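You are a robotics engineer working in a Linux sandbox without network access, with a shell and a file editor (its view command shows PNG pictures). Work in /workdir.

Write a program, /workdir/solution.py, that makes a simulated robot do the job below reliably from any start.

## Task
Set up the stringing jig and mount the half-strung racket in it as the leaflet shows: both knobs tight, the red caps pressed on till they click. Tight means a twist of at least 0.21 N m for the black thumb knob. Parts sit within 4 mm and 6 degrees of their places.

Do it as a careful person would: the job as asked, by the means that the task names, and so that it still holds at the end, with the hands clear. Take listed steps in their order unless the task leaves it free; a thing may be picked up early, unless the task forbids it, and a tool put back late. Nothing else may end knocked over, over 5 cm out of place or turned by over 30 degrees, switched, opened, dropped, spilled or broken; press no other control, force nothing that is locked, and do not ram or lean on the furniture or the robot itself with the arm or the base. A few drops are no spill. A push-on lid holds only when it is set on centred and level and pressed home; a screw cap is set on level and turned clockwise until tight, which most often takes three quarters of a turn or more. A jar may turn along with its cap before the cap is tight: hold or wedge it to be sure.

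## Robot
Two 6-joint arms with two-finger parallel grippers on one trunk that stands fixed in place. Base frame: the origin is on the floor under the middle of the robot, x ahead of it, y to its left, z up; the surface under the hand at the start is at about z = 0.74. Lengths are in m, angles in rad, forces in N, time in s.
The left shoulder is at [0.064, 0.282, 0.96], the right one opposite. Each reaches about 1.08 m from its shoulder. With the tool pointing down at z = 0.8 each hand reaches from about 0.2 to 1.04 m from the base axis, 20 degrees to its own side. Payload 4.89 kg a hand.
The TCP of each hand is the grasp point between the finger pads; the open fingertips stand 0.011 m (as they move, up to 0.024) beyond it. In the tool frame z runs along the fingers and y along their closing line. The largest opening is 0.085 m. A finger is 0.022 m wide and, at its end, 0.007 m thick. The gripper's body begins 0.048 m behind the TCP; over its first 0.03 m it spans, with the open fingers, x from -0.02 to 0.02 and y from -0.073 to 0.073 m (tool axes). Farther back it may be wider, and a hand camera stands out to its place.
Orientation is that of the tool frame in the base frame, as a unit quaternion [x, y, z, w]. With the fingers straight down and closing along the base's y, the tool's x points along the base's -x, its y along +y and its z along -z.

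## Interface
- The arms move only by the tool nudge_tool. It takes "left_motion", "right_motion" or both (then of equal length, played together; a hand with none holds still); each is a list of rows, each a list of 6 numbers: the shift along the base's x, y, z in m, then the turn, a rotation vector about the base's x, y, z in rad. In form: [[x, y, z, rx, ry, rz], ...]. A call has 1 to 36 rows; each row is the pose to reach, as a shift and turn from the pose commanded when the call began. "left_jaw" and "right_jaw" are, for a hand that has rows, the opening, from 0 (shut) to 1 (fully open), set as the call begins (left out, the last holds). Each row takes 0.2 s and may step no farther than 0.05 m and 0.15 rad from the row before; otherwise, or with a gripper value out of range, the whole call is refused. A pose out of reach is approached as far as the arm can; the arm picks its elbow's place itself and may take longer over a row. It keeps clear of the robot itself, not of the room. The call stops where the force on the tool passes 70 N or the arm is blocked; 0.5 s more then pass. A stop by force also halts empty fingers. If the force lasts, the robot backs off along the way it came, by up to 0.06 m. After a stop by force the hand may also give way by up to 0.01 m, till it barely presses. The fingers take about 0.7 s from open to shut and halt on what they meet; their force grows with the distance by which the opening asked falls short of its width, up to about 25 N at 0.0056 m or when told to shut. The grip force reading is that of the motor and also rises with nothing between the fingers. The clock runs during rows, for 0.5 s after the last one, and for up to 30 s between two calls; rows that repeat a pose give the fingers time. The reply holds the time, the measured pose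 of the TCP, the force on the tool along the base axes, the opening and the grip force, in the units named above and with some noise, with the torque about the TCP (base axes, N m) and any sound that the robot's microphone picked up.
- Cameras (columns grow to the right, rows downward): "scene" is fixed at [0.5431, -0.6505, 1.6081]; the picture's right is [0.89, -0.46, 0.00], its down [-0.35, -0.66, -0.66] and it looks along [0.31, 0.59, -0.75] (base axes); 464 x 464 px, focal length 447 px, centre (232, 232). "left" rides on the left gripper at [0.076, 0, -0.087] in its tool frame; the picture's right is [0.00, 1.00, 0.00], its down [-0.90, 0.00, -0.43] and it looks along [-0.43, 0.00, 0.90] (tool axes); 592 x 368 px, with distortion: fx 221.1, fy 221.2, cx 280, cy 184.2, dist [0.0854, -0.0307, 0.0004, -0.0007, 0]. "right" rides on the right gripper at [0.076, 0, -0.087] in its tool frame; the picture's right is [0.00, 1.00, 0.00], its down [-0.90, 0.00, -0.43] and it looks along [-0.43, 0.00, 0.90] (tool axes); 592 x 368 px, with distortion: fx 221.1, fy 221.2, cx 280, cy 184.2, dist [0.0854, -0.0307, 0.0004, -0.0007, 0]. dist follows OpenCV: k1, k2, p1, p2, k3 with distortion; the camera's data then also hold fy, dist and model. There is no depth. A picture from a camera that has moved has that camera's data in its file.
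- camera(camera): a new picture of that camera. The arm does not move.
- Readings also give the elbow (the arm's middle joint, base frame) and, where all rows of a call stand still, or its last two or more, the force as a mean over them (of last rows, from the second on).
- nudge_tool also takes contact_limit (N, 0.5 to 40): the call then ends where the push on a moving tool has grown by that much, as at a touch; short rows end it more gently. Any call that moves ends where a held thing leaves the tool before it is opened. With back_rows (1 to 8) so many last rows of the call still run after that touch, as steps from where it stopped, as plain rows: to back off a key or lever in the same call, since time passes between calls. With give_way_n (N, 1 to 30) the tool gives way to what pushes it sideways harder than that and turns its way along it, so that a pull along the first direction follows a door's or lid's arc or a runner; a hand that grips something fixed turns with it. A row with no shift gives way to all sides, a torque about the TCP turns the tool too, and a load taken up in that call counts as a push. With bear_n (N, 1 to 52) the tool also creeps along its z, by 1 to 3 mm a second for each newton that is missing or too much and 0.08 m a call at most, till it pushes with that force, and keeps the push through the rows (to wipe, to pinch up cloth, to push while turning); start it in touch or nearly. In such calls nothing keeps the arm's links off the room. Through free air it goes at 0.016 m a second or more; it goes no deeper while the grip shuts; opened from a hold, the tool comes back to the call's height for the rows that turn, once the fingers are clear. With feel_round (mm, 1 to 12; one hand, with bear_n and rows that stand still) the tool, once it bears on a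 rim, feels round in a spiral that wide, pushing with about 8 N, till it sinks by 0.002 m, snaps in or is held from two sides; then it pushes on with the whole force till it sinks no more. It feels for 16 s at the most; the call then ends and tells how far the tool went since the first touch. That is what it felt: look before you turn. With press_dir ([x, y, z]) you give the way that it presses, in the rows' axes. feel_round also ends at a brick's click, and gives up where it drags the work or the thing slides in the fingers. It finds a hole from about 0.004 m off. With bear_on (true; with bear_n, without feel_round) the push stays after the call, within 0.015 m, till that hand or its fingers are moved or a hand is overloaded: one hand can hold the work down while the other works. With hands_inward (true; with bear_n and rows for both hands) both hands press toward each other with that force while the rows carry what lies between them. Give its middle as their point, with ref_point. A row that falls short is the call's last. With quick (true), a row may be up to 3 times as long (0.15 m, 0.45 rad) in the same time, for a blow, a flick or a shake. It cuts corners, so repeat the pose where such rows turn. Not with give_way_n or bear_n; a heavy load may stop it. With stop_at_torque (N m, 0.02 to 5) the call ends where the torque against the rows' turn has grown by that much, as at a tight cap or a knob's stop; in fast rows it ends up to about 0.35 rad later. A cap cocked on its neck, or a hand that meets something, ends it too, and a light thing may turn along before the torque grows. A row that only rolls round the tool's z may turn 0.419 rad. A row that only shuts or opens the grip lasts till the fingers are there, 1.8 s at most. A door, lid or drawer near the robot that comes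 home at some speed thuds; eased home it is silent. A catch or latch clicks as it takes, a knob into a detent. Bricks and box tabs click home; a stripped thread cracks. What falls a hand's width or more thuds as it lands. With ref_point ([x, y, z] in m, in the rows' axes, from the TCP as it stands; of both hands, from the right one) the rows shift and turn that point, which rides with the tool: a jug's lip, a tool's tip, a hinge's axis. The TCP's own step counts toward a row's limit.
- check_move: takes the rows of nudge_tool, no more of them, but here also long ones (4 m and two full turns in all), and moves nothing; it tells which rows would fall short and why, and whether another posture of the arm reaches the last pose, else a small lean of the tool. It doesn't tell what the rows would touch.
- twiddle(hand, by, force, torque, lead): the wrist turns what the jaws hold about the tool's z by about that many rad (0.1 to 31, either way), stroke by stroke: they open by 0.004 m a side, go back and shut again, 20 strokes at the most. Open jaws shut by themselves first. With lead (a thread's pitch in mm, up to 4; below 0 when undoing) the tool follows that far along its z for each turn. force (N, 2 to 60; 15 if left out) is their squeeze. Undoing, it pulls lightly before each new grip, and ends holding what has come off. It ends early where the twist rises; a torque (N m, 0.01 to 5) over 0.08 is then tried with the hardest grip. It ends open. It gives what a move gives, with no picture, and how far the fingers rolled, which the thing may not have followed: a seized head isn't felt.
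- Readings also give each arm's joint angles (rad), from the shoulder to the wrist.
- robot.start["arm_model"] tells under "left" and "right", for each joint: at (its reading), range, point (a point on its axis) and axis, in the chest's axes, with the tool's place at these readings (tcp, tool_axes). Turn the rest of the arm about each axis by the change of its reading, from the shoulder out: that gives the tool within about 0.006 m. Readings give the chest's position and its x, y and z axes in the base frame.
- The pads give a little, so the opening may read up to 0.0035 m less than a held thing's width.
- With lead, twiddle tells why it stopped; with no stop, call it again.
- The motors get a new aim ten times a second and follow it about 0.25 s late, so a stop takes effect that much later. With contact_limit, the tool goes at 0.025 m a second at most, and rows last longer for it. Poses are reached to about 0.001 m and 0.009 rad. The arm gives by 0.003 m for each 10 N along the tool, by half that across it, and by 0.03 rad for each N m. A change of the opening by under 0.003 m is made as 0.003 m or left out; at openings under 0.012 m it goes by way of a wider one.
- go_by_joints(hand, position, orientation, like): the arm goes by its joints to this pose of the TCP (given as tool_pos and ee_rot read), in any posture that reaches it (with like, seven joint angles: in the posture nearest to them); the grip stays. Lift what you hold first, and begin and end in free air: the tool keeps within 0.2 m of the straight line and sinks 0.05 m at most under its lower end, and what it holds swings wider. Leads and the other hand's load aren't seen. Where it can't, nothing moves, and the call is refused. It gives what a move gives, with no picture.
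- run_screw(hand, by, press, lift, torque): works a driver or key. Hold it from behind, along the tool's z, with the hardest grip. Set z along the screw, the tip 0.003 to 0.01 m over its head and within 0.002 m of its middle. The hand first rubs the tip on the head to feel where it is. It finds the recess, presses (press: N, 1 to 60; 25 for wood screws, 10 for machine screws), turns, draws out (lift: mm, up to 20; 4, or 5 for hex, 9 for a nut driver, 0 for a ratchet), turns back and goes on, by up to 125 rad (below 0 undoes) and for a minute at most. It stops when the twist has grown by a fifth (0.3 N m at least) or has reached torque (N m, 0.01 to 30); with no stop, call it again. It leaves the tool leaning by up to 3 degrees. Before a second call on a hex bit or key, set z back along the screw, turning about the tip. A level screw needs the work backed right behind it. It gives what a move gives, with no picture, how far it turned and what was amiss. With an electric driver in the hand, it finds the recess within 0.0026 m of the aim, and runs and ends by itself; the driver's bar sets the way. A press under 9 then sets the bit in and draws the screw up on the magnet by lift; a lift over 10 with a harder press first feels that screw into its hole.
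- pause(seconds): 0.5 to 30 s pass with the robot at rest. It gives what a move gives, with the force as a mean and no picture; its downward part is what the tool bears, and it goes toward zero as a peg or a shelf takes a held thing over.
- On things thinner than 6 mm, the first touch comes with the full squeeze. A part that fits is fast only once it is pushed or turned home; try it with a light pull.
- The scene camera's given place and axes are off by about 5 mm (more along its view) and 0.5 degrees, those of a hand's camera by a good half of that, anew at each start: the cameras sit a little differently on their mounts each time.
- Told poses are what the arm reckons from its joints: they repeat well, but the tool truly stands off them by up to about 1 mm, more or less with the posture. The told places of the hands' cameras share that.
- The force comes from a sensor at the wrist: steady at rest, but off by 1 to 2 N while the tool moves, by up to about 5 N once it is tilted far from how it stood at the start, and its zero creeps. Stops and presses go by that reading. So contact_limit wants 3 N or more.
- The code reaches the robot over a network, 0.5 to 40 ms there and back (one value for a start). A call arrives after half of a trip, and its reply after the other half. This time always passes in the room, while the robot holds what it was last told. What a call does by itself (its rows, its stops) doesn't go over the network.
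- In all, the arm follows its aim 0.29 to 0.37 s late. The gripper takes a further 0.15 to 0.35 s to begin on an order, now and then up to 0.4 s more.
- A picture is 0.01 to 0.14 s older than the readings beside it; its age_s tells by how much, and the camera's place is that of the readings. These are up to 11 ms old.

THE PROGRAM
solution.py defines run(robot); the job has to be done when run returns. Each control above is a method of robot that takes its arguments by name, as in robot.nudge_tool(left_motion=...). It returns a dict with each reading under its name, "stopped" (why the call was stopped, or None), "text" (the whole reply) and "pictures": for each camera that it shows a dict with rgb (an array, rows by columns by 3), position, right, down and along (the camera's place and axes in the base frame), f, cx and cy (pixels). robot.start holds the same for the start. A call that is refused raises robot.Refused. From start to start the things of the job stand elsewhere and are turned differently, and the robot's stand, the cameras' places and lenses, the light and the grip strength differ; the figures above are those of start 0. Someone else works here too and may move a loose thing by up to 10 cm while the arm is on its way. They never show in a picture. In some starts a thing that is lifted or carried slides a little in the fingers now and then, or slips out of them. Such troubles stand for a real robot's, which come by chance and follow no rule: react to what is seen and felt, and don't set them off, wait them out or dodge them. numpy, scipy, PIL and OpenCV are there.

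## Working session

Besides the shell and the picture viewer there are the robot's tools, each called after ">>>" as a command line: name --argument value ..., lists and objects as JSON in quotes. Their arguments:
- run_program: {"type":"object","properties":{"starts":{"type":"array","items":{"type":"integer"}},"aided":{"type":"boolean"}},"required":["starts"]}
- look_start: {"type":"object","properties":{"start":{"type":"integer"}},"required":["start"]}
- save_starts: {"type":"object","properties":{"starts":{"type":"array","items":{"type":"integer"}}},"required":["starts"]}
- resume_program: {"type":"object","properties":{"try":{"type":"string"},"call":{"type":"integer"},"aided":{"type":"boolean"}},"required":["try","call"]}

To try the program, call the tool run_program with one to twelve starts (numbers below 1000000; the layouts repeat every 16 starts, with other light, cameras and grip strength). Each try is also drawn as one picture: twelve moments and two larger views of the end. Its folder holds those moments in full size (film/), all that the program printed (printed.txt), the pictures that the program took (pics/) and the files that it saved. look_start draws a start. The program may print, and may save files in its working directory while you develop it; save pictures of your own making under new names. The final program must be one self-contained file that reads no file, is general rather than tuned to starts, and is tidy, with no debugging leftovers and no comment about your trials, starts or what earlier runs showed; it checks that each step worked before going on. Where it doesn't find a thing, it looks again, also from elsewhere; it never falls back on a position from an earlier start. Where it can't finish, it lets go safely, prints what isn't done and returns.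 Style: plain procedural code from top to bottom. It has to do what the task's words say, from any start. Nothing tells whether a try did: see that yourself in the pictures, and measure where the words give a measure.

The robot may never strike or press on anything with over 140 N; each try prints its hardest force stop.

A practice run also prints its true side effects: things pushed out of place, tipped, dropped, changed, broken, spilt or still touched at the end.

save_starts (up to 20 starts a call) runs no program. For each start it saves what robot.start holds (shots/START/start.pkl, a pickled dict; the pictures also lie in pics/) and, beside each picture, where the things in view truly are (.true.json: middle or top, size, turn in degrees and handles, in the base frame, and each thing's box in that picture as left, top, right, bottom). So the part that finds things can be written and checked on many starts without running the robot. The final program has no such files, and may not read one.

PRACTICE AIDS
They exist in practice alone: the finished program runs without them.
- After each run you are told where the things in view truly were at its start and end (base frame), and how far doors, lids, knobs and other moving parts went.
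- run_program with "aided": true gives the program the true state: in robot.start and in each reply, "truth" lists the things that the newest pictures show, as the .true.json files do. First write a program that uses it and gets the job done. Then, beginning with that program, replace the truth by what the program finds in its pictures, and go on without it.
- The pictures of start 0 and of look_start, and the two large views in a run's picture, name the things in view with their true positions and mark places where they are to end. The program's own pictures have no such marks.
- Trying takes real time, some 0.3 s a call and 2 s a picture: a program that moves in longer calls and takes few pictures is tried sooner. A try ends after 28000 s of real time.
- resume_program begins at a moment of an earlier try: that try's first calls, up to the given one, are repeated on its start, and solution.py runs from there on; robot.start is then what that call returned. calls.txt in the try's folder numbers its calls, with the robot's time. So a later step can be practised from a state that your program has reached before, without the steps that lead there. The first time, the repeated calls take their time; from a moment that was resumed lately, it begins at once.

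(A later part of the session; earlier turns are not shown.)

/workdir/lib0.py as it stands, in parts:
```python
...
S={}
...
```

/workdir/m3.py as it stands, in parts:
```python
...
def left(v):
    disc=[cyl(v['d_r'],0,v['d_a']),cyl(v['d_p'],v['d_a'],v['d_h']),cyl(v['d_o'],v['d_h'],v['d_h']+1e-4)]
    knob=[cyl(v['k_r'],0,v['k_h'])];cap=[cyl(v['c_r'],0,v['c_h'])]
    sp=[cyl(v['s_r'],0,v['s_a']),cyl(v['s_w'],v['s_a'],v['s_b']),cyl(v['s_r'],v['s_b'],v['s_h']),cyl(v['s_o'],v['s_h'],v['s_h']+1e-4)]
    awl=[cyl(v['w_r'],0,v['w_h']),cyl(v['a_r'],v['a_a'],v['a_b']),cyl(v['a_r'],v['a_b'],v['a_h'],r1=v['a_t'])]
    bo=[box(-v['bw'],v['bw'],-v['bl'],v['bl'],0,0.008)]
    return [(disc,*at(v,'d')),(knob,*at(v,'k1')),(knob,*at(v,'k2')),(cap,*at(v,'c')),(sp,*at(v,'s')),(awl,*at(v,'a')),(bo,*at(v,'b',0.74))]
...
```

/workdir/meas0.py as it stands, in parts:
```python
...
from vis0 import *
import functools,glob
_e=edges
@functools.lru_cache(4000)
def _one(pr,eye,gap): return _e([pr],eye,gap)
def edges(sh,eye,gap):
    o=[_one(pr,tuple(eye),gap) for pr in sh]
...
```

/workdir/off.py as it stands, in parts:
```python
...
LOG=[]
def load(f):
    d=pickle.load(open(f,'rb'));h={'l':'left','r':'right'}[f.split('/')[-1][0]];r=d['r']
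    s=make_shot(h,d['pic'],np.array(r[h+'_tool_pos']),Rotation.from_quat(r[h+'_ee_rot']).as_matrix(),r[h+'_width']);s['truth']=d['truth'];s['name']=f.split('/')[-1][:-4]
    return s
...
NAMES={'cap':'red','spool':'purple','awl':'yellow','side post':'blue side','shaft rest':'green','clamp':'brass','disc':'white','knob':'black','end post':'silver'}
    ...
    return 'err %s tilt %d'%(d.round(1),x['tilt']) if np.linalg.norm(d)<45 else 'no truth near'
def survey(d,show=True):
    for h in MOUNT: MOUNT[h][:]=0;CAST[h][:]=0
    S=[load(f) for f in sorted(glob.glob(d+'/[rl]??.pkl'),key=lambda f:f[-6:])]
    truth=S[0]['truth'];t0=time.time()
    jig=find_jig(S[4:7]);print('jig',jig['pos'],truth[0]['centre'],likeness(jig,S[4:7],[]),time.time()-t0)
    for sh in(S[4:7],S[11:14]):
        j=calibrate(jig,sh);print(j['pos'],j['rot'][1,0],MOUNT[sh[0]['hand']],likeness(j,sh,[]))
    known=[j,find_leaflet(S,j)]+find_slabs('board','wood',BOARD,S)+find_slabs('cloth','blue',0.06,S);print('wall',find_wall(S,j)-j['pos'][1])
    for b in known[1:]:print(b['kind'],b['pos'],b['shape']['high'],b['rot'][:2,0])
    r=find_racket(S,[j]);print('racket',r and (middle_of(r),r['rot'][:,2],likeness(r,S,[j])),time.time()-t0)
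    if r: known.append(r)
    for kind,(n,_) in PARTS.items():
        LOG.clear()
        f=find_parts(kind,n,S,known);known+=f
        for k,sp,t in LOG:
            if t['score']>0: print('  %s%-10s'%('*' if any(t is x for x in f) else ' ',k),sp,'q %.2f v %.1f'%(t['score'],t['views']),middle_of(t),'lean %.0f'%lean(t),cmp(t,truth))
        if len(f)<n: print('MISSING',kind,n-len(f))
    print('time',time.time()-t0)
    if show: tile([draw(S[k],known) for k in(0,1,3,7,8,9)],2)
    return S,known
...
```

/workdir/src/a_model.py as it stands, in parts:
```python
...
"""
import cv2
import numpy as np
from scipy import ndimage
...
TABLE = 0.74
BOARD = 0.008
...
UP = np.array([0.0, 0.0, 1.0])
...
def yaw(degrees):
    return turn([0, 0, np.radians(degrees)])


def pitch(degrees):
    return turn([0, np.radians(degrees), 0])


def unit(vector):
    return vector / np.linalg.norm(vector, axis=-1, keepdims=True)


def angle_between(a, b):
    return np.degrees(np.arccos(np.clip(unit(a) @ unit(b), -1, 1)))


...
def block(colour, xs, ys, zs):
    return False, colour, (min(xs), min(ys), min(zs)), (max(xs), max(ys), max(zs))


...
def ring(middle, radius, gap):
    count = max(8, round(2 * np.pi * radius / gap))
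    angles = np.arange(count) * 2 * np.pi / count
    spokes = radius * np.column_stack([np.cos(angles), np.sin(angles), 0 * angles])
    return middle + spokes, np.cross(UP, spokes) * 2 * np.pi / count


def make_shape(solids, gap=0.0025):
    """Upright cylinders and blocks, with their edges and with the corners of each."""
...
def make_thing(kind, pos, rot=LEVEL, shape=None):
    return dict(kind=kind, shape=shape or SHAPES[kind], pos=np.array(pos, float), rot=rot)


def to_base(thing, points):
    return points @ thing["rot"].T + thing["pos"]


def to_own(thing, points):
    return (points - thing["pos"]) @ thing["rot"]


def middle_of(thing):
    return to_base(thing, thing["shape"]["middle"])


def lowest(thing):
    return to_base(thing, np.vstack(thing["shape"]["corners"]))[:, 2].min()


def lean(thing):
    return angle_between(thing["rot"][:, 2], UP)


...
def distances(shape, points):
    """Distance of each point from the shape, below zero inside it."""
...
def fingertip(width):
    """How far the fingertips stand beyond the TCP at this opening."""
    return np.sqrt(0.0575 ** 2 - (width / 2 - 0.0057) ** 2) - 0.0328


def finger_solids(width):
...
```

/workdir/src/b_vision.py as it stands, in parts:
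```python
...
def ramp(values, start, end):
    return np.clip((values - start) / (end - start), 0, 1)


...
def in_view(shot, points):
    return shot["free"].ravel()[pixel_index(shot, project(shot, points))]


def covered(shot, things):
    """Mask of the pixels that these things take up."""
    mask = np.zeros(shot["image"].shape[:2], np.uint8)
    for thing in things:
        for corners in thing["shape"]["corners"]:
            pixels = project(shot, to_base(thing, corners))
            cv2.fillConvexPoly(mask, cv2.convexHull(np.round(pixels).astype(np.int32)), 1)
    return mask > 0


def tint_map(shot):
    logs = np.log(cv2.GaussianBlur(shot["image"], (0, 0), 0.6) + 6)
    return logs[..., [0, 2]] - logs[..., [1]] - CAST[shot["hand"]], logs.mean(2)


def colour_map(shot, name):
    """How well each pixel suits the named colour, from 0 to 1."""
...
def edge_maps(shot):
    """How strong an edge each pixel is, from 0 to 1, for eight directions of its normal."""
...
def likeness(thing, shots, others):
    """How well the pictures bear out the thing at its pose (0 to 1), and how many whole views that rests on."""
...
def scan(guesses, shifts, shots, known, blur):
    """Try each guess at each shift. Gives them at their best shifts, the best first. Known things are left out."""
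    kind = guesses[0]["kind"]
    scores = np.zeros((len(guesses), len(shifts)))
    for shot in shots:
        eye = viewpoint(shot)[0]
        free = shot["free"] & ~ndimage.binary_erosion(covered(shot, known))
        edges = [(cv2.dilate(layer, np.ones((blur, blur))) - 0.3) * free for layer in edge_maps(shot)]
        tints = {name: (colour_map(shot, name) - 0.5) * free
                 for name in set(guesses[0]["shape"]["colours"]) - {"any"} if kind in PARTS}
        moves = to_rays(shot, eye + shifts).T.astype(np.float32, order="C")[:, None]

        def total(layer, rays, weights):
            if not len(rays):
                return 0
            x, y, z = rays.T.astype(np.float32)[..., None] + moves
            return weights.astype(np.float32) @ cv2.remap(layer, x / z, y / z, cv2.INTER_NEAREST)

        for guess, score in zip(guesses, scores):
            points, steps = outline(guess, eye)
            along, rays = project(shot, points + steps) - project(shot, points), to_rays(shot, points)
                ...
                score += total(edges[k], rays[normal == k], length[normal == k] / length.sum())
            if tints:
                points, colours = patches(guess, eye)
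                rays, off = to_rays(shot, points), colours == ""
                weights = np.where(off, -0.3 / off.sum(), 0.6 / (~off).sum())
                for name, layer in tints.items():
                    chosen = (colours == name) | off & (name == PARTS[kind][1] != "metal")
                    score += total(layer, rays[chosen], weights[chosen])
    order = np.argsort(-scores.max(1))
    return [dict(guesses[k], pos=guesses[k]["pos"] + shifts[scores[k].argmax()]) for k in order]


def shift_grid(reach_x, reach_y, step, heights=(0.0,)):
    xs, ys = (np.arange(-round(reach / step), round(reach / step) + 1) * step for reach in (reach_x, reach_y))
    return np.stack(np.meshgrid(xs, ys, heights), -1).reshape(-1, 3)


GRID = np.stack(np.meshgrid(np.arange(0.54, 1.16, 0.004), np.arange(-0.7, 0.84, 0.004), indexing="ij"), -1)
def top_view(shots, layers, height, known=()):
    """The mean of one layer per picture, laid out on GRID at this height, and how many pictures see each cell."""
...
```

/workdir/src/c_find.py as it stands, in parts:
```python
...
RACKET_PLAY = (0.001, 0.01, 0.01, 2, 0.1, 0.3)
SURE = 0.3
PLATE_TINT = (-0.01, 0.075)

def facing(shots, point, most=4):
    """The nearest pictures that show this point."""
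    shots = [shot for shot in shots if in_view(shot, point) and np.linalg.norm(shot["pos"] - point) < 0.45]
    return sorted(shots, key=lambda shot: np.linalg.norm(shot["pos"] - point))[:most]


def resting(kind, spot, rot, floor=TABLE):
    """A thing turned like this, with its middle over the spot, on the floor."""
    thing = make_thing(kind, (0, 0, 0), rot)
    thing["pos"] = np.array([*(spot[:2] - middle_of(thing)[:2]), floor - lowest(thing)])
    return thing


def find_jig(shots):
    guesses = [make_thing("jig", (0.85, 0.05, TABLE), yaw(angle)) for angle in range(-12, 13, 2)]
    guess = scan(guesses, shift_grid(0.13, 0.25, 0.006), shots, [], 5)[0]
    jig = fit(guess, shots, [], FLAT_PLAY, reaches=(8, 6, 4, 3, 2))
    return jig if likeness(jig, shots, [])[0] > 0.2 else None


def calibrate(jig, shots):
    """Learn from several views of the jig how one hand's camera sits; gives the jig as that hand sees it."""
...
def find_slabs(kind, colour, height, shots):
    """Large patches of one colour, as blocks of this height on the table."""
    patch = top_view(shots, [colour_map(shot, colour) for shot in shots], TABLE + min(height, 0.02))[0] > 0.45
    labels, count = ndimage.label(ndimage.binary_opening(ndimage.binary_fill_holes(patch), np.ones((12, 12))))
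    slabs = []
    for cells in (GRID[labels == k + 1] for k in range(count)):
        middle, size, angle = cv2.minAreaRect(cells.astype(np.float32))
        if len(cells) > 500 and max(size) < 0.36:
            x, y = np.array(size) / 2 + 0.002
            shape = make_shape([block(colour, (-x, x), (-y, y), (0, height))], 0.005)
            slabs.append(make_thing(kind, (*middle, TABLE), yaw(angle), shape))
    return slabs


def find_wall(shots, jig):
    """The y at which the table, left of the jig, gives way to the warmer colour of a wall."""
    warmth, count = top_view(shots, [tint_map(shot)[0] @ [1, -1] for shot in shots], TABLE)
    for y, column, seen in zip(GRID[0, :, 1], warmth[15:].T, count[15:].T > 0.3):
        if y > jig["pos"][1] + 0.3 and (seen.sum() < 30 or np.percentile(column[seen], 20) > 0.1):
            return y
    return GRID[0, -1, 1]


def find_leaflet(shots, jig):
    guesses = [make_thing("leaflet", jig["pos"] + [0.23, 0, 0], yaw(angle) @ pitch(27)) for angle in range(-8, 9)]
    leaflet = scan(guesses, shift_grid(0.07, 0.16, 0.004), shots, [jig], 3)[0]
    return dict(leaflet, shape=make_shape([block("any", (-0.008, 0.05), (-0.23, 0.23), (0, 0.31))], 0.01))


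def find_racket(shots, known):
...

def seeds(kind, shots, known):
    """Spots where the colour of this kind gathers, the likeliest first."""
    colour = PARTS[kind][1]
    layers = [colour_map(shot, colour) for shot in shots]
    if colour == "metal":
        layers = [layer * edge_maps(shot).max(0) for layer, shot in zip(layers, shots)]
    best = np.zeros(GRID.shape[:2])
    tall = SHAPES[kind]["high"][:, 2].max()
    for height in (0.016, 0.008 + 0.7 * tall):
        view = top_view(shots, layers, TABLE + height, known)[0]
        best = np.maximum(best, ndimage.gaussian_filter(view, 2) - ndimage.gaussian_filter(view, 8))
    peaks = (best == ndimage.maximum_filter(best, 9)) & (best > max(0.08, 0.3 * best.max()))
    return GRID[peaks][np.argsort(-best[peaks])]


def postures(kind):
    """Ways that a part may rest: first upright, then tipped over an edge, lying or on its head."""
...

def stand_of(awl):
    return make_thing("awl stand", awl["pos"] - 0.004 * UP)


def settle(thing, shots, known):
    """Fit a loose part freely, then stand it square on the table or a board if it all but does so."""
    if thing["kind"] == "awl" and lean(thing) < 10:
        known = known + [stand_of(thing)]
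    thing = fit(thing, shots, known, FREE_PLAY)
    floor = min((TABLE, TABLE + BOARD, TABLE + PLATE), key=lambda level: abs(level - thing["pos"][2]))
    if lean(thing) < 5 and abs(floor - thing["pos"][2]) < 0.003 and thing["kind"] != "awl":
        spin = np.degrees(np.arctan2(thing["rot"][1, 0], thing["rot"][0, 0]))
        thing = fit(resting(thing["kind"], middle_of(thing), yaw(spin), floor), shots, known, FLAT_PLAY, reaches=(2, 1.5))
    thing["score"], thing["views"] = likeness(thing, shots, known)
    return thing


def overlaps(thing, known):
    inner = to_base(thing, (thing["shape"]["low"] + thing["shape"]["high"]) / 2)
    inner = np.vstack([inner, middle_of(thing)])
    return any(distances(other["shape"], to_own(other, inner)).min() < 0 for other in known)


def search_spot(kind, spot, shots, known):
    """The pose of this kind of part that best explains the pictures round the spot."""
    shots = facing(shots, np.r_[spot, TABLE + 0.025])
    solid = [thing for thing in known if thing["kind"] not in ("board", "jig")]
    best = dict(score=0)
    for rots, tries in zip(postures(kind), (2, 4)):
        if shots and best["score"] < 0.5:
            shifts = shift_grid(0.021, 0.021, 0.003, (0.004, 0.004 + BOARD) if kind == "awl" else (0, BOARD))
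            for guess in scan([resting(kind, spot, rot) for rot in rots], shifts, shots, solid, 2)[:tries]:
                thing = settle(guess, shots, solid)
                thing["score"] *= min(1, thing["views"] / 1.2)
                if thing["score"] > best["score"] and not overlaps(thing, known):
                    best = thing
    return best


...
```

```bash
cd /workdir && python - <<'EOF'
b=open('src/b_vision.py').read()
b=b.replace('''    scores = np.zeros((len(guesses), len(shifts)))
    for shot in shots:
''','''    scores, views = np.zeros((len(guesses), len(shifts))), np.ones((len(guesses), 1))
    for shot in shots:
''')
b=b.replace('''            return weights.astype(np.float32) @ cv2.remap(layer, x / z, y / z, cv2.INTER_NEAREST)

        for guess, score in zip(guesses, scores):
''','''            z = np.maximum(z, 0.001)
            return weights.astype(np.float32) @ cv2.remap(layer, x / z, y / z, cv2.INTER_NEAREST)

        for guess, score, count in zip(guesses, scores, views):
            if kind in PARTS and not shows(shot, middle_of(guess)):
                continue
            count += 1
''')
b=b.replace("order = np.argsort(-scores.max(1))","order = np.argsort(-(scores / views).max(1))")
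b=b.replace('''def covered(shot''','''def shows(shot, point):
    return in_view(shot, point) and np.linalg.norm(shot["pos"] - point) < 0.42


def covered(shot''')
open('src/b_vision.py','w').write(b)
c=open('src/c_find.py').read()
c=c.replace('''    shots = [shot for shot in shots if in_view(shot, point) and np.linalg.norm(shot["pos"] - point) < 0.45]
''','''    shots = [shot for shot in shots if shows(shot, point)]
''')
old=c[c.index('def find_wall'):c.index('def find_leaflet')]
new='''def find_table_ends(shots, jig):
    """Where the table gives way to warmer colours: the floor at its front, and a wall at its left."""
    warmth, count = top_view(shots, [tint_map(shot)[0] @ [1, -1] for shot in shots], TABLE)
    bare = (warmth < 0.1) & (count > 0.3)
    xs, ys = GRID[:, 0, 0], GRID[0, :, 1]
    ROOM["front"] = xs[np.argmax(bare.sum(1) > 0.5 * (count > 0.3).sum(1) + 5)]
    beyond = (ys > jig["pos"][1] + 0.3) & (bare.sum(0) < 0.15 * (count > 0.3).sum(0) + 3)
    ROOM["wall"] = ys[beyond][0] if beyond.any() else ys[-1]


def on_table(spots, margin):
    return (spots[..., 0] > ROOM["front"] + margin) & (spots[..., 1] < ROOM["wall"] - margin)


'''
c=c.replace(old,new)
c=c.replace('''    labels, count = ndimage.label(ndimage.binary_opening(ndimage.binary_fill_holes(patch), np.ones((12, 12))))
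''','''    patch = ndimage.binary_fill_holes(patch & on_table(GRID, 0.004))
    labels, count = ndimage.label(ndimage.binary_opening(patch, np.ones((12, 12))))
''')
c=c.replace('''    return dict(leaflet, shape=make_shape([block("any", (-0.008, 0.05), (-0.23, 0.23), (0, 0.31))], 0.01))
''','''    strips = [block("any", (-0.004, 0.04), (-0.225, 0.225), (z, z + 0.03)) for z in np.arange(0, 0.29, 0.03)]
    return dict(leaflet, shape=make_shape(strips, 1))
''')
old=c[c.index('def seeds'):c.index('def stand_of')]
new='''def vacant(spots, known):
    """Which spots on the table are not taken by a known thing."""
    free = on_table(spots, 0.008)
    for thing in known:
        if thing["kind"] not in ("board", "jig"):
            points = to_own(thing, np.column_stack([spots, np.full(len(spots), TABLE + 0.015)]))
            free &= distances(thing["shape"], points) > (0.02 if thing["kind"] in ("leaflet", "cloth") else 0)
    return free


def hiding(known):
    return [thing for thing in known if thing["kind"] != "board"]


def seeds(kind, shots, known):
    """Spots where the colour of this kind gathers and nothing known explains it, the likeliest first."""
    colour = PARTS[kind][1]
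    layers = [colour_map(shot, colour) for shot in shots]
    if colour in ("metal", "white", "black"):
        layers = [layer * cv2.blur(edge_maps(shot).max(0), (5, 5)) * 2 for layer, shot in zip(layers, shots)]
    best = np.zeros(GRID.shape[:2])
    for height in (0.016, 0.008 + 0.7 * SHAPES[kind]["high"][:, 2].max()):
        view = top_view(shots, layers, TABLE + height, hiding(known))[0]
        best = np.maximum(best, ndimage.gaussian_filter(view, 2.5) - 0.5 * ndimage.gaussian_filter(view, 8))
    peaks = (best == ndimage.maximum_filter(best, 7)) & (best > 0.06)
    spots = GRID[peaks][np.argsort(-best[peaks])]
    return spots[vacant(spots, known)]


def upright_postures(kind):
    return [yaw(spin) for spin in (range(0, 180, 12) if kind == "clamp" else [0])]


def odd_postures(kind):
    """Tipped over an edge, lying, or on its head."""
    if kind == "clamp":
        return ([rot @ yaw(way) @ pitch(16) @ yaw(-way) for rot in upright_postures(kind) for way in range(0, 360, 60)]
                + [yaw(way) @ pitch(97) @ yaw(spin) for way in range(0, 360, 12) for spin in (0, 90)])
    return ([yaw(way) @ pitch(tip) for tip in (12, 22) for way in range(0, 360, 45)]
            + [yaw(way) @ pitch(90) for way in range(0, 360, 12)] + [pitch(180)])


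'''
c=c.replace(old,new)
c=c.replace('''    thing["score"], thing["views"] = likeness(thing, shots, known)
    return thing
''','''    score, views = likeness(thing, shots, known)
    return dict(thing, score=score * min(1, 0.4 + 0.4 * views))
''')
old=c[c.index('def search_spot'):]
new='''def search(kind, spots, rots, tries, shots, known):
    """The best fitting parts of this kind round the spots, in one of these postures."""
    solid = [thing for thing in hiding(known) if thing["kind"] != "jig"]
    floors = (0.004, 0.004 + BOARD) if kind == "awl" else (0, BOARD)
    guesses = [resting(kind, spot, rot, floor_at(spot, known)) for spot in spots for rot in rots]
    found = []
    for guess in scan(guesses, shift_grid(0.024, 0.024, 0.003, floors), shots, solid, 2) if guesses else []:
        twin = any(np.linalg.norm(middle_of(guess) - middle_of(thing)) < 0.012 and thing["score"] > GOOD for thing in found)
        if not twin and len(found) < tries:
            found.append(settle(guess, facing(shots, middle_of(guess)), solid) if facing(shots, middle_of(guess))
                         else dict(guess, score=0))
    return [thing for thing in found if thing["score"] > SURE and on_table(middle_of(thing), 0)]


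def floor_at(spot, known):
    """The height of the jig's plate if the spot is on it, else that of the table."""
    jig = next(thing for thing in known if thing["kind"] == "jig")
    return TABLE + PLATE * (distances(jig["shape"], to_own(jig, np.array([[*spot, TABLE + PLATE / 2]])))[0] < 0)


def best_apart(things, wanted, known):
    chosen = []
    for thing in sorted(things, key=lambda thing: -thing["score"]):
        if sum(other["kind"] == thing["kind"] for other in chosen) < wanted[thing["kind"]]:
            if not overlaps(thing, known + chosen):
                chosen.append(thing)
    return chosen


def find_parts(wanted, shots, known):
    """So many parts of each kind as are wanted, apart from the known things; fewer if there are none."""
    candidates, good = [], []
    for odd in (False, True):
        for kind, count in wanted.items():
            def short():
                return count - sum(thing["kind"] == kind for thing in good)

            spots = seeds(kind, shots, known + good) if short() else []
            if odd:
                doubtful = [middle_of(thing)[:2] for thing in best_apart(candidates, wanted, known)
                            if thing["kind"] == kind and thing["score"] <= GOOD]
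                batches = [([spot], odd_postures(kind), 3, facing(shots, np.r_[spot, TABLE + 0.025]))
                           for spot in doubtful + list(spots[:short() + 4])]
            else:
                spots = spots[:80 if PARTS[kind][1] in ("metal", "white", "black") else count + 3]
                batches = [(spots, upright_postures(kind), count + 3, shots)]
            for batch in batches:
                if short():
                    candidates += search(kind, *batch, known + good)
                    good = [thing for thing in best_apart(candidates, wanted, known) if thing["score"] > GOOD]
    LOG.extend(candidates)
    return best_apart(candidates, wanted, known)
'''
c=c.replace(old,new).replace('SURE = 0.3\n','SURE = 0.28\nGOOD = 0.42\nROOM = dict(front=0.0, wall=9.0)\n')
c=c.replace('''    return any(distances(other["shape"], to_own(other, inner)).min() < 0 for other in known)''','''    return any(distances(other["shape"], to_own(other, inner)).min() < 0 for other in hiding(known))''')
open('src/c_find.py','w').write(c)
o=open('off.py').read()
i=o.index("    jig=find_jig(S[4:7])");j=o.index("    if show")
o=o[:i]+'''    C=[S[4:7],S[11:14]]
    jig=find_jig(C[0])
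    for sh in C: j=calibrate(jig,sh)
    find_table_ends(S,j)
    known=[j,find_leaflet(S,j)]+find_slabs('board','wood',BOARD,S)+find_slabs('cloth','blue',0.06,S)
    r=find_racket(S,[j]);print(ROOM['front'].round(3),(ROOM['wall']-j['pos'][1]).round(3),[k['kind'][0] for k in known],'racket',r and middle_of(r))
    if r: known.append(r)
    LOG.clear();f=find_parts({k:v[0] for k,v in PARTS.items()},S,known)
    report(f,truth,known);known+=f
    print('time %.0f'%(time.time()-t0))
'''+o[j:]
o=o.replace("def survey(","""def report(f,truth,known):
    for k,(n,_) in PARTS.items():
        g=[t for t in f if t['kind']==k]
        rej=[t['score'] for t in LOG if t['kind']==k and not overlaps(t,f)]
        bad=[]
        for t in g:
            c=[x for x in truth if x['name'].startswith(NAMES[k])]
            if len(c)==n:
                x=min(c,key=lambda x:np.linalg.norm(x['centre']-middle_of(t)));e=np.linalg.norm(x['centre']-middle_of(t))
                if e>0.0035 or abs(x['tilt']-min(lean(t),180-lean(t)))>6: bad.append('BAD %.0fmm lean %.0f/%d %s'%(e*1000,lean(t),x['tilt'],middle_of(t).round(3)))
        print('%s:%s%s%s%s'%(k.split()[0],','.join('%.0f'%(100*t['score']) for t in g),'/%.0f'%(100*max(rej)) if rej else '',' MISSING' if len(g)<n else '',' '.join(bad)),end='  ')
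    print()
def survey(""")
open('off.py','w').write(o)
EOF
(python off.py runs/007_start1[6789] > v/o1.txt 2>&1 &  python off.py runs/007_start2[0123] > v/o2.txt 2>&1; wait); cat v/o1.txt v/o2.txt | cut -c1-250
```

```text
===== runs/007_start16
0.58 0.592 ['j', 'l', 'b', 'b', 'c'] racket [0.6839 0.1908 0.7495]
cap:79,77,77,47  spool:73  awl:46  side:63,47,43,42  shaft:71  clamp:48,45  disc:69,67  knob:63,57  end:61,59  
time 45
===== runs/007_start17
0.58 0.592 ['j', 'l', 'b', 'b', 'c'] racket [0.6858 0.1899 0.7494]
cap:82,74,74,71  spool:76  awl: MISSING  side:55,47,46,43  shaft:74  clamp:61,54  disc:59,57  knob:53,44  end:72,72  
time 48
===== runs/007_start18
0.58 0.592 ['j', 'l', 'b', 'b', 'c'] racket [0.6847 0.1901 0.749 ]
cap:88,66,64,63  spool:57  awl:45/29  side:60,47,47,45  shaft:79  clamp:61,60  disc:53,52  knob:50,49  end:76,74  
time 44
===== runs/007_start19
0.58 0.594 ['j', 'l', 'b', 'b', 'c'] racket [0.6853 0.1891 0.7489]
cap:80,79,71,60  spool:64  awl:41  side:58,54,53,42  shaft:78  clamp:53,43  disc:68,64  knob:63,61  end:73,71  
time 57
===== runs/007_start20
0.584 0.594 ['j', 'l', 'b', 'b', 'c'] racket [0.6847 0.2408 0.7508]
cap:85,82,80,78  spool:77  awl:39  side:62,56,50,45  shaft:59  clamp:45,40  disc:67,64  knob:59,59  end:65,62  
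time 80
===== runs/007_start21
0.58 0.591 ['j', 'l', 'b', 'b', 'c'] racket [0.6849 0.2411 0.7516]
cap:79,66,61,48  spool:64  awl:39  side:58,57,51,50  shaft:72  clamp:58,45  disc:54,51  knob:48,48  end:71,67  
time 51
===== runs/007_start22
0.58 0.593 ['j', 'l', 'b', 'b', 'c'] racket [0.6843 0.1916 0.7501]
cap:81,78,77,76  spool:73  awl:44  side:57,49,47,42  shaft:68  clamp:58,49  disc:68,49  knob:58,54  end:67,62  
time 48
===== runs/007_start23
0.58 0.592 ['j', 'l', 'b', 'b', 'c'] racket [0.6854 0.193  0.7497]
cap:82,82,62,62  spool:75  awl:42  side:54,51,49,47  shaft:62  clamp:46,43  disc:67,67  knob:58,52  end:63,63  
time 58
```

```bash
cd /workdir && cat > src/d_plan.py <<'EOF'


# ---------------------------------------------------------------- planning grips

DOWN = np.diag([-1.0, 1.0, -1.0])
SHOULDER = {"left": np.array([0.06, 0.42, 0.96]), "right": np.array([0.06, -0.42, 0.96])}
OUTWARD = {"left": 1, "right": -1}
REACH = 0.806
ROLL_LIMIT = 2.95
TRAVEL = TABLE + 0.128
GAP = 0.004
MARGINS = (0.0015, 0.003, 0.005, 0.008, 0.012)
CELL = 0.001
MAP_CORNER = np.array([0.5, -0.75])
MAP_SIZE = (800, 1600)

# For each kind: the width gripped, and the height above its foot at which the fingertips pass its axis.
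GRIPS = {"end post": (0.04, 0.039), "side post": (0.028, 0.028), "shaft rest": (0.03, 0.042), "clamp": (0.014, 0.033),
         "disc": (0.042, 0.002), "knob": (0.032, 0.005), "cap": (0.03, 0.004), "awl": (0.014, 0.062),
         "spool": (0.048, 0.004), "racket": (0.0075, -0.22)}


def wrist(hand, pos, fingers):
    """The arm for a tool at pos that points along fingers: its two wrist joints, the forearm's end and its axis."""
    joint = pos - 0.242 * fingers
    x, y, _ = joint - SHOULDER[hand]
    heading = np.arctan2(y, x) + OUTWARD[hand] * np.arcsin(min(1, 0.134 / np.hypot(x, y)))
    across = np.array([-np.sin(heading), np.cos(heading), 0])
    axis = unit(np.cross(fingers, across))
    return joint, joint - 0.1 * axis, joint - 0.1 * axis + 0.134 * OUTWARD[hand] * across, axis


def roll_of(hand, pos, rot):
    axis = wrist(hand, pos, rot[:, 2])[3]
    return np.arctan2(axis @ rot[:, 1], -axis @ rot[:, 0])


def with_roll(hand, pos, fingers, roll):
    axis = wrist(hand, pos, fingers)[3]
    x = np.sin(roll) * np.cross(axis, fingers) - np.cos(roll) * axis
    return np.column_stack([x, np.cross(fingers, x), fingers])


def stretch(hand, pos, rot):
    """How far the arm is stretched at this pose; infinite where the wrist or the wall forbids the pose."""
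    joint, inner, forearm, _ = wrist(hand, pos, rot[:, 2])
    if (abs(roll_of(hand, pos, rot)) > ROLL_LIMIT or max(forearm[1], joint[1] + 0.02) > ROOM["wall"] - 0.055
            or min(joint[2], inner[2]) < TABLE + 0.1):
        return np.inf
    return np.linalg.norm(forearm - SHOULDER[hand])


def skin(solids, gap):
    """Points all over the surface of these solids."""
    points = []
    for is_round, _, low, high in solids:
        if is_round:
            points += [ring(UP * z, high[0], gap)[0] for z in np.arange(low[2], high[2] + gap, 2 * gap)]
        else:
            ticks = [np.linspace(a, b, int(np.ceil((b - a) / gap)) + 1) for a, b in zip(low, high)]
            cloud = np.stack(np.meshgrid(*ticks), -1).reshape(-1, 3)
            points.append(cloud[((cloud == low) | (cloud == high)).any(1)])
    return np.vstack(points)


BODY_SKIN = skin(HAND_BODY, 0.008)
BALL = 0.065 * unit(np.vstack([ring(UP * z, 1, 0.3)[0] for z in (0, -0.5, -1.2, -4)]))


def height_maps(things):
    """The height of these things over the table, once for each of the MARGINS kept round them."""
    flat, tall = np.full(MAP_SIZE, TABLE, np.float32), np.zeros(MAP_SIZE, np.float32)
    solids = [(to_base(thing, corners), thing["kind"]) for thing in things for corners in thing["shape"]["corners"]]
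    for corners, kind in sorted(solids, key=lambda solid: solid[0][:, 2].max()):
        top = corners[:, 2].max()
        cells = np.round((corners[:, :2] - MAP_CORNER) / CELL).astype(np.int32)[:, ::-1]
        is_flat = kind in ("board", "jig") and top < TABLE + PLATE + 0.002
        cv2.fillConvexPoly(flat if is_flat else tall, cv2.convexHull(cells.copy()), float(top))
    tall[:, int((min(ROOM["wall"], 0.84) - 0.005 - MAP_CORNER[1]) / CELL):] = 2
    flat = cv2.dilate(flat, np.ones((5, 5))) + 0.0008
    discs = [cv2.getStructuringElement(cv2.MORPH_ELLIPSE, (2 * round(margin / CELL) + 1,) * 2) for margin in MARGINS]
    return np.array([np.maximum(flat, cv2.dilate(tall, disc) + margin) for disc, margin in zip(discs, MARGINS)])


def clearance(maps, points):
    """How many of the MARGINS all these points keep, all the way straight up."""
    x, y = np.clip((points[:, :2] - MAP_CORNER) / CELL + 0.5, 0, np.array(MAP_SIZE) - 1).astype(int).T
    return int((maps[:, x, y] <= points[:, 2]).all(1).sum())


def grips_for(kind):
    """Ways to hold this kind: how far the tool leans from its axis, and the turns about it that may be used."""
    width, height = GRIPS[kind]
    if kind == "racket":
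        options = [(width, height + slide, side * tilt, [90 - 90 * side]) for slide in (0, -0.02) for side in (1, -1)
                   for tilt in (90, 80, 100, 70, 110)]
    else:
        tilts = [0] + [side * tilt for tilt in (8, 15, 22, 30, 38, 45, 55) for side in (1, -1)]
        faces = [(width, [90, 270]), (0.03, [0, 180])] if kind == "clamp" else [(width, range(0, 360, 10))]
        options = [(width, height, tilt, spins) for width, spins in faces for tilt in tilts]
    grips = []
    for width, height, tilt, spins in options:
        if kind == "racket":
            crossing = (0, 0, fingertip(width) - 0.0052)
        else:
            crossing = (0.005 * np.clip(tilt / 15, -1, 1), 0, fingertip(width))
            height = max(height, 0.0022 + 0.006 * np.sin(np.radians(abs(tilt))))
        lean_cost = (abs(tilt) - 90 if kind == "racket" else tilt) ** 2 / 35 ** 2 + 0.1 * (tilt < 0)
        fingers = np.vstack([skin(finger_solids(width + 2 * GAP), 0.004), skin(finger_solids(width)[:2], 0.004)])
        grips.append(dict(width=width, height=height, tilt=tilt, spins=spins, crossing=np.array(crossing),
                          cost=lean_cost, points=np.vstack([fingers, BODY_SKIN])))
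    return sorted(grips, key=lambda grip: grip["cost"])


def tool_for(thing, grip, spin):
    rot = thing["rot"] @ yaw(spin) @ pitch(-grip["tilt"]) @ DOWN
    return to_base(thing, UP * grip["height"]) - rot @ grip["crossing"], rot


def rise_needed(thing, pos, rot, points):
    """How far the tool at this pose has to go up before it and the thing are at travel height."""
    return max(0.0, TRAVEL - min(lowest(thing), (points @ rot[2]).min() + pos[2]))


def best_approach(hand, thing, grip, maps):
    """The cheapest turn about the thing's axis for this grip, as (cost, spin); the cost is infinite for none."""
    best = (np.inf, 0)
    for spin in grip["spins"]:
        pos, rot = tool_for(thing, grip, spin)
        slant = angle_between(rot[:, 2], -UP)
        if slant > 60 or stretch(hand, pos, rot) > REACH:
            continue
        span = stretch(hand, pos + UP * rise_needed(thing, pos, rot, grip["points"]), rot)
        cost = 0.1 * abs(roll_of(hand, pos, rot)) + 0.3 * ramp(span, 0.77, REACH) + 0.3 * (slant / 45) ** 2
        if span < REACH + 0.004 and cost < best[0]:
            arm = np.vstack([BALL + point for point in wrist(hand, pos, rot[:, 2])[:3]])
            room = clearance(maps, np.vstack([grip["points"] @ rot.T + pos, arm]))
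            best = min(best, (cost + (np.inf, 2.0, 0.9, 0.3, 0.1, 0.0)[room], spin))
    return best


def plan_carry(thing, goal, maps, cache):
    """The cheapest hand and grip that take the thing from where it is to the goal; None if there is none."""
    best = dict(cost=np.inf)
    for number, grip in enumerate(cache.setdefault("grips", None) or cache.update(grips=grips_for(thing["kind"]))
                                  or cache["grips"]):
        for hand in SHOULDER:
            cost = grip["cost"] + (np.inf if goal.get("upright tool") and grip["tilt"] else 0)
            spins = []
            for end in (thing, goal):
                key = (number, hand, end["pos"].tobytes())
                if cost < best["cost"]:
                    if key not in cache:
                        cache[key] = best_approach(hand, end, grip, maps)
                    cost += cache[key][0]
                    spins.append(cache[key][1])
            if cost < best["cost"]:
                best = dict(cost=cost, hand=hand, grip=grip, spins=spins, thing=thing, goal=goal)
    return best


def parking_spots(thing, things):
    """Places on the bare table or a board where the thing could stand for a while, well clear of all else."""
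    heights = height_maps(things)[0]
    size = 2 * round((np.hypot(*thing["shape"]["high"][:, :2].max(0)) * 0.8 + 0.012) / CELL) + 1
    disc = cv2.getStructuringElement(cv2.MORPH_ELLIPSE, (size, size))
    level = (cv2.dilate(heights, disc) - cv2.erode(heights, disc) < 0.001) & (heights < TABLE + BOARD + 0.002)
    cells = np.argwhere(level[::10, ::10]) * 10
    spots = cells * CELL + MAP_CORNER
    usable = on_table(spots, 0.045) & (spots[:, 0] < 1.0) & (spots[:, 1] > -0.5)
    floors = np.where(heights[tuple(cells.T)] > TABLE + BOARD / 2, TABLE + BOARD, TABLE)
    chosen = []
    for spot in np.column_stack([spots, floors])[usable]:
        if all(np.linalg.norm(spot - other) > 0.05 for other in chosen):
            chosen.append(spot)
    return [make_thing(thing["kind"], spot, yaw(spin)) for spot in chosen
            for spin in ((0, 90) if thing["kind"] == "clamp" else (0,))]


def plan_move(thing, goal, things):
    """The first carry on the thing's way to the goal: straight there, or to a place where it is gripped anew."""
    others = [other for other in things if other is not thing]
    maps, cache = height_maps(others), {}
    best = plan_carry(thing, goal, maps, cache)
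    if best["cost"] > REGRIP_COST + 0.8 and thing["kind"] not in ("racket", "awl"):
        for spot in parking_spots(thing, others):
            onward = plan_carry(spot, goal, maps, cache)["cost"] + REGRIP_COST
            onward += 0.5 * np.linalg.norm(spot["pos"] - middle_of(thing))
            if onward < best["cost"]:
                first = plan_carry(thing, spot, maps, cache)
                if first["cost"] + onward < best["cost"]:
                    best = dict(first, cost=first["cost"] + onward)
    return best


REGRIP_COST = 1.2
EOF
cat > t3.py <<'EOF'
from off import *
exec(open('src/d_plan.py').read())
def seats(jig):
    S=lambda k,xy,z,rot=LEVEL,**kw:dict(make_thing(k,to_base(jig,np.array([*xy,z])),jig['rot']@rot),**kw)
    return ([S('end post',p,PLATE) for p in RODS[::-1]]+[S('side post',p,PLATE) for p in SIDE_PINS]+[S('shaft rest',REST_PIN,PLATE)]+[S('clamp',p,PLATE) for p in BRACKETS]
      +[S('racket',(0,0),0.076,yaw(90)@pitch(90))]+[S('disc',p,0.081) for p in RODS]+[dict(S('knob',p,0.093),**{'upright tool':True}) for p in RODS]+[S('cap',p,0.081) for p in SIDE_PINS]+[S('awl',AWL_HOLDER,0.02),S('spool',SPOOL_PIN,PLATE)])
for a in sys.argv[1:]:
    f='v/known_%s.pkl'%a
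    if not os.path.exists(f):
        S,known=survey('runs/007_start'+a,False);pickle.dump((known,ROOM),open(f,'wb'))
    known,room=pickle.load(open(f,'rb'));ROOM.update(room)
    known+=[stand_of(t) for t in known if t['kind']=='awl']
    t0=time.time();out=[]
    for goal in seats(known[0]):
        for k in range(3):
            plans=[plan_move(t,goal,[o for o in known if not(o['kind']=='awl stand' and 0)]) for t in known if t['kind']==goal['kind'] and not t.get('placed')]
            if not plans: break
            p=min(plans,key=lambda p:p['cost'])
            if p['cost']==np.inf: out.append('%s FAIL'%goal['kind']);break
            out.append('%s %s%d %.1f%s'%(goal['kind'].split()[0],p['hand'][0].upper(),p['grip']['tilt'],p['cost'],'' if p['goal'] is goal else '@%.2f,%.2f'%tuple(p['goal']['pos'][:2])))
            p['thing'].update(pos=p['goal']['pos'],rot=p['goal']['rot'],placed=p['goal'] is goal)
            if p['goal'] is goal:break
    print(a,'%.0fs'%(time.time()-t0),' | '.join(out))
EOF
(python t3.py 16 21 > v/o1.txt 2>&1 &  python t3.py 20 23 > v/o2.txt 2>&1; wait); cat v/o1.txt v/o2.txt | grep -v "^cap\|^time\|^0.5"
```

```text
Still running in the background as job /tmp/bash_jobs.1000/2e5a7ea9446c (pid 2087).
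```

```bash
cd /workdir && cat v/o1.txt v/o2.txt | grep -v "^cap\|^time\|^0.5"; ps aux | grep t3.py | head -3; free -m
```

```text
agent     2115  0.0  0.0   4320  2688 ?        S    09:22   0:00 grep t3.py
               total        used        free      shared  buff/cache   available
Mem:            3984         832        3209          13         134        3152
Swap:              0           0           0
```

```bash
cd /workdir && pkill -f t3.py; python - <<'EOF'
d=open('src/d_plan.py').read()
old=d[d.index('def wrist('):d.index('def skin(')]
new='''def wrist(hand, pos, fingers):
    """The arm for a tool at pos that points along fingers: its two wrist joints, the forearm's end and its axis."""
    joint = pos - 0.242 * fingers
    x, y = (joint[..., k] - SHOULDER[hand][k] for k in (0, 1))
    heading = np.arctan2(y, x) + OUTWARD[hand] * np.arcsin(np.minimum(1, 0.134 / np.hypot(x, y)))
    across = np.stack([-np.sin(heading), np.cos(heading), 0 * heading], -1)
    axis = unit(np.cross(fingers, across))
    return joint, joint - 0.1 * axis, joint - 0.1 * axis + 0.134 * OUTWARD[hand] * across, axis


def roll_of(hand, pos, rot):
    axis = wrist(hand, pos, rot[..., 2])[3]
    return np.arctan2((axis * rot[..., 1]).sum(-1), -(axis * rot[..., 0]).sum(-1))


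def with_roll(hand, pos, fingers, roll):
    axis = wrist(hand, pos, fingers)[3]
    x = np.sin(roll) * np.cross(axis, fingers) - np.cos(roll) * axis
    return np.column_stack([x, np.cross(fingers, x), fingers])


def stretch(hand, pos, rot):
    """How far the arm is stretched at these poses; 9 where the wrist, the wall or the table forbids a pose."""
    joint, inner, forearm, _ = wrist(hand, pos, rot[..., 2])
    allowed = ((abs(roll_of(hand, pos, rot)) < ROLL_LIMIT) & (np.minimum(joint, inner)[..., 2] > TABLE + 0.1)
               & (np.maximum(forearm, joint + 0.02)[..., 1] < ROOM["wall"] - 0.055))
    return np.where(allowed, np.linalg.norm(forearm - SHOULDER[hand], axis=-1), 9)


'''
d=d.replace(old,new)
old=d[d.index('def grips_for('):]
new='''@functools.cache
def grips_for(kind):
    """Ways to hold this kind. Each has the tool's poses in the part's own frame, for the turns about its axis."""
    width, height = GRIPS[kind]
    if kind == "racket":
        options = [(width, height + slide, side * tilt, [90 - 90 * side]) for slide in (0, -0.02) for side in (1, -1)
                   for tilt in (90, 80, 100, 70, 110)]
    else:
        tilts = [0] + [side * tilt for tilt in (8, 15, 22, 30, 38, 45, 55) for side in (1, -1)]
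        faces = [(width, [0, 180]), (0.03, [90, 270])] if kind == "clamp" else [(width, range(0, 360, 10))]
        options = [(width, height, tilt, np.add(spins, 90)) for width, spins in faces for tilt in tilts]
    grips = []
    for width, height, tilt, spins in options:
        if kind == "racket":
            crossing, slant = (0, 0, fingertip(width) - 0.0052), abs(tilt) - 90
        else:
            crossing, slant = (0.005 * np.clip(tilt / 15, -1, 1), 0, fingertip(width)), tilt
            height = max(height, 0.0022 + 0.006 * np.sin(np.radians(abs(tilt))))
        rots = np.array([yaw(spin) @ pitch(-tilt) @ DOWN for spin in spins])
        fingers = finger_solids(width + 2 * GAP)
        points = np.vstack([skin(fingers[:4] + finger_solids(width)[:2], 0.004), skin(fingers[4:], 0.007), BODY_SKIN])
        grips.append(dict(width=width, tilt=tilt, rots=rots, places=UP * height - rots @ crossing, points=points,
                          cost=(slant / 35) ** 2 + 0.1 * (tilt < 0)))
    return grips


def approaches(thing, maps):
    """For each hand and grip, the cost of the best way to the thing and which turn that is.
    Without maps, nothing is taken to be in the way."""
    grips = grips_for(thing["kind"])
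    costs, turns = np.full((len(HANDS), len(grips)), np.inf), np.zeros((len(HANDS), len(grips)), int)
    rise = UP * max(0, TRAVEL - lowest(thing))
    for (side, hand), (number, grip) in itertools.product(enumerate(HANDS), enumerate(grips)):
        if thing.get("screwed") and grip["tilt"]:
            continue
        pos, rot = to_base(thing, grip["places"]), thing["rot"] @ grip["rots"]
        slant = np.degrees(np.arccos(np.clip(-rot[:, 2, 2], -1, 1)))
        span = np.maximum(stretch(hand, pos, rot), stretch(hand, pos + rise, rot) - 0.004)
        effort = 0.1 * abs(roll_of(hand, pos, rot)) + 0.3 * ramp(span, 0.77, REACH) + 0.3 * (slant / 45) ** 2
        effort[(slant > 60) | (span > REACH)] = np.inf
        for k in np.argsort(effort):
            if effort[k] >= costs[side, number]:
                break
            if maps is not None:
                arm = [BALL + point for point in wrist(hand, pos[k], rot[k, :, 2])[:3]]
                effort[k] += CROWDING[clearance(maps, np.vstack([grip["points"] @ rot[k].T + pos[k], *arm]))]
            if effort[k] < costs[side, number]:
                costs[side, number], turns[side, number] = effort[k], k
    return costs + [grip["cost"] / 2 for grip in grips], turns


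def best_carry(thing, goal, start, end):
    """The cheapest hand and grip for taking the thing to the goal, given the approaches at both ends."""
    costs = start[0] + end[0]
    best = np.unravel_index(costs.argmin(), costs.shape)
    return dict(cost=costs[best], hand=HANDS[best[0]], grip=grips_for(thing["kind"])[best[1]], thing=thing, goal=goal,
                start=start[1][best], end=end[1][best])


def tool_for(thing, grip, way):
    return to_base(thing, grip["places"][way]), thing["rot"] @ grip["rots"][way]


def parking_spots(thing, maps):
    """Places on the bare table or a board where the thing could stand for a while, well clear of all else."""
    heights = maps[0]
    square = np.ones((2 * round((thing["shape"]["high"][:, :2].max() + 0.01) / CELL) + 1,) * 2)
    level = (cv2.dilate(heights, square) - cv2.erode(heights, square) < 0.001) & (heights < TABLE + BOARD + 0.002)
    cells = np.argwhere(level[::6, ::6]) * 6
    floors = np.where(heights[tuple(cells.T)] > TABLE + BOARD / 2, TABLE + BOARD, TABLE)
    spots = np.column_stack([cells * CELL + MAP_CORNER, floors])
    spots = spots[on_table(spots, 0.045) & (spots[:, 0] < 1.0) & (spots[:, 1] > -0.5)]
    chosen = []
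    while len(spots):
        chosen.append(spots[0])
        spots = spots[np.linalg.norm(spots - spots[0], axis=1) > 0.05]
    return [dict(make_thing(thing["kind"], spot, yaw(spin)), parked=True) for spot in chosen
            for spin in ((0, 90) if thing["kind"] == "clamp" else (0,))]


def plan_move(thing, goal, things):
    """The first carry on the thing's way to the goal: straight there, or to a place where it is gripped anew."""
    maps = height_maps([other for other in things if other is not thing])
    start, end = approaches(thing, maps), approaches(goal, maps)
    best = best_carry(thing, goal, start, end)

    def by_way_of(spot, maps):
        halfway = approaches(spot, maps)
        first, second = best_carry(thing, spot, start, halfway), best_carry(spot, goal, halfway, end)
        detour = 0.5 * np.linalg.norm(spot["pos"] - middle_of(thing))
        return dict(first, cost=first["cost"] + second["cost"] + detour + REGRIP_COST)

    if best["cost"] > start[0].min() + end[0].min() + REGRIP_COST and thing["kind"] not in ("racket", "awl"):
        for hope in sorted((by_way_of(spot, None) for spot in parking_spots(thing, maps)), key=cost_of)[:25]:
            if hope["cost"] < best["cost"] - 0.1:
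                best = min(best, by_way_of(hope["goal"], maps), key=cost_of)
    return best


def cost_of(plan):
    return plan["cost"]
'''
d=d.replace(old,new).replace('CELL = 0.001\n','CROWDING = (np.inf, 2.0, 0.9, 0.3, 0.1, 0.0)\nREGRIP_COST = 1.2\nCELL = 0.001\n').replace('DOWN = np','HANDS = ("left", "right")\nDOWN = np')
d=d.replace("options = [(width, height, tilt, np.add(spins, 90))","options = [(width, height, tilt, spins)").replace('[(width, [0, 180]), (0.03, [90, 270])]','[(width, [90, 270]), (0.03, [0, 180])]')
open('src/d_plan.py','w').write(d)
a=open('src/a_model.py').read()
a=a.replace('import cv2\n','import functools\nimport itertools\n\nimport cv2\n')
open('src/a_model.py','w').write(a)
t=open('t3.py').read().replace("'upright tool'","'screwed'")
open('t3.py','w').write(t)
EOF
(timeout 500 python -u t3.py 16 21 > v/o1.txt 2>&1 &  timeout 500 python -u t3.py 20 23 > v/o2.txt 2>&1; wait); cat v/o1.txt v/o2.txt | grep -v "^cap\|^time\|^0.5"
```

```text
16 38s end L15 0.5 | end post FAIL | side L15 0.7 | side R22 0.8 | side R8 0.2 | side post FAIL | shaft R0 0.1 | clamp L8 0.2 | clamp R8 0.4 | racket R90 0.2 | disc L15 0.9 | disc L22 1.3 | knob L0 1.9@0.63,0.23 | knob R0 0.4 | knob L0 0.5 | cap L15 0.8 | cap L30 2.0 | cap L15 0.7 | cap FAIL | awl L8 0.2 | spool L8 0.1
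21 39s end L15 0.3 | end R8 0.1 | side L15 0.4 | side L22 0.9 | side R8 0.4 | side R0 0.1 | shaft R0 0.0 | clamp L0 0.1 | clamp L8 0.4 | racket R100 0.3 | disc L15 0.9 | disc L38 2.2 | knob L0 2.6@0.67,0.18 | knob R0 1.1 | knob L0 0.7 | cap L8 0.6 | cap L22 1.6 | cap L8 0.6 | cap L38 2.1 | awl L8 0.2 | spool L8 0.1
20 37s end L8 0.3 | end R8 0.1 | side L15 0.4 | side L22 0.9 | side post FAIL | side post FAIL | shaft R0 0.0 | clamp L0 0.1 | clamp L8 0.3 | racket R100 0.3 | disc L30 1.5 | disc L45 3.2 | knob L0 2.5@0.63,0.23 | knob R0 1.1 | knob L0 0.7 | cap L8 0.6 | cap L22 1.6 | cap L15 0.6 | cap L22 1.0 | awl L8 0.1 | spool L8 0.1
23 32s end L15 0.5 | end R8 0.1 | side L15 0.5 | side R22 0.9 | side R8 0.2 | side R0 0.1 | shaft rest FAIL | clamp L0 0.2 | clamp R8 0.5 | racket R90 0.2 | disc L15 1.0 | disc L22 1.5 | knob L0 1.8@0.67,0.14 | knob R0 0.4 | knob FAIL | cap L15 0.7 | cap R22 1.5 | cap L22 0.9 | cap FAIL | awl L15 0.3 | spool L0 0.1
```

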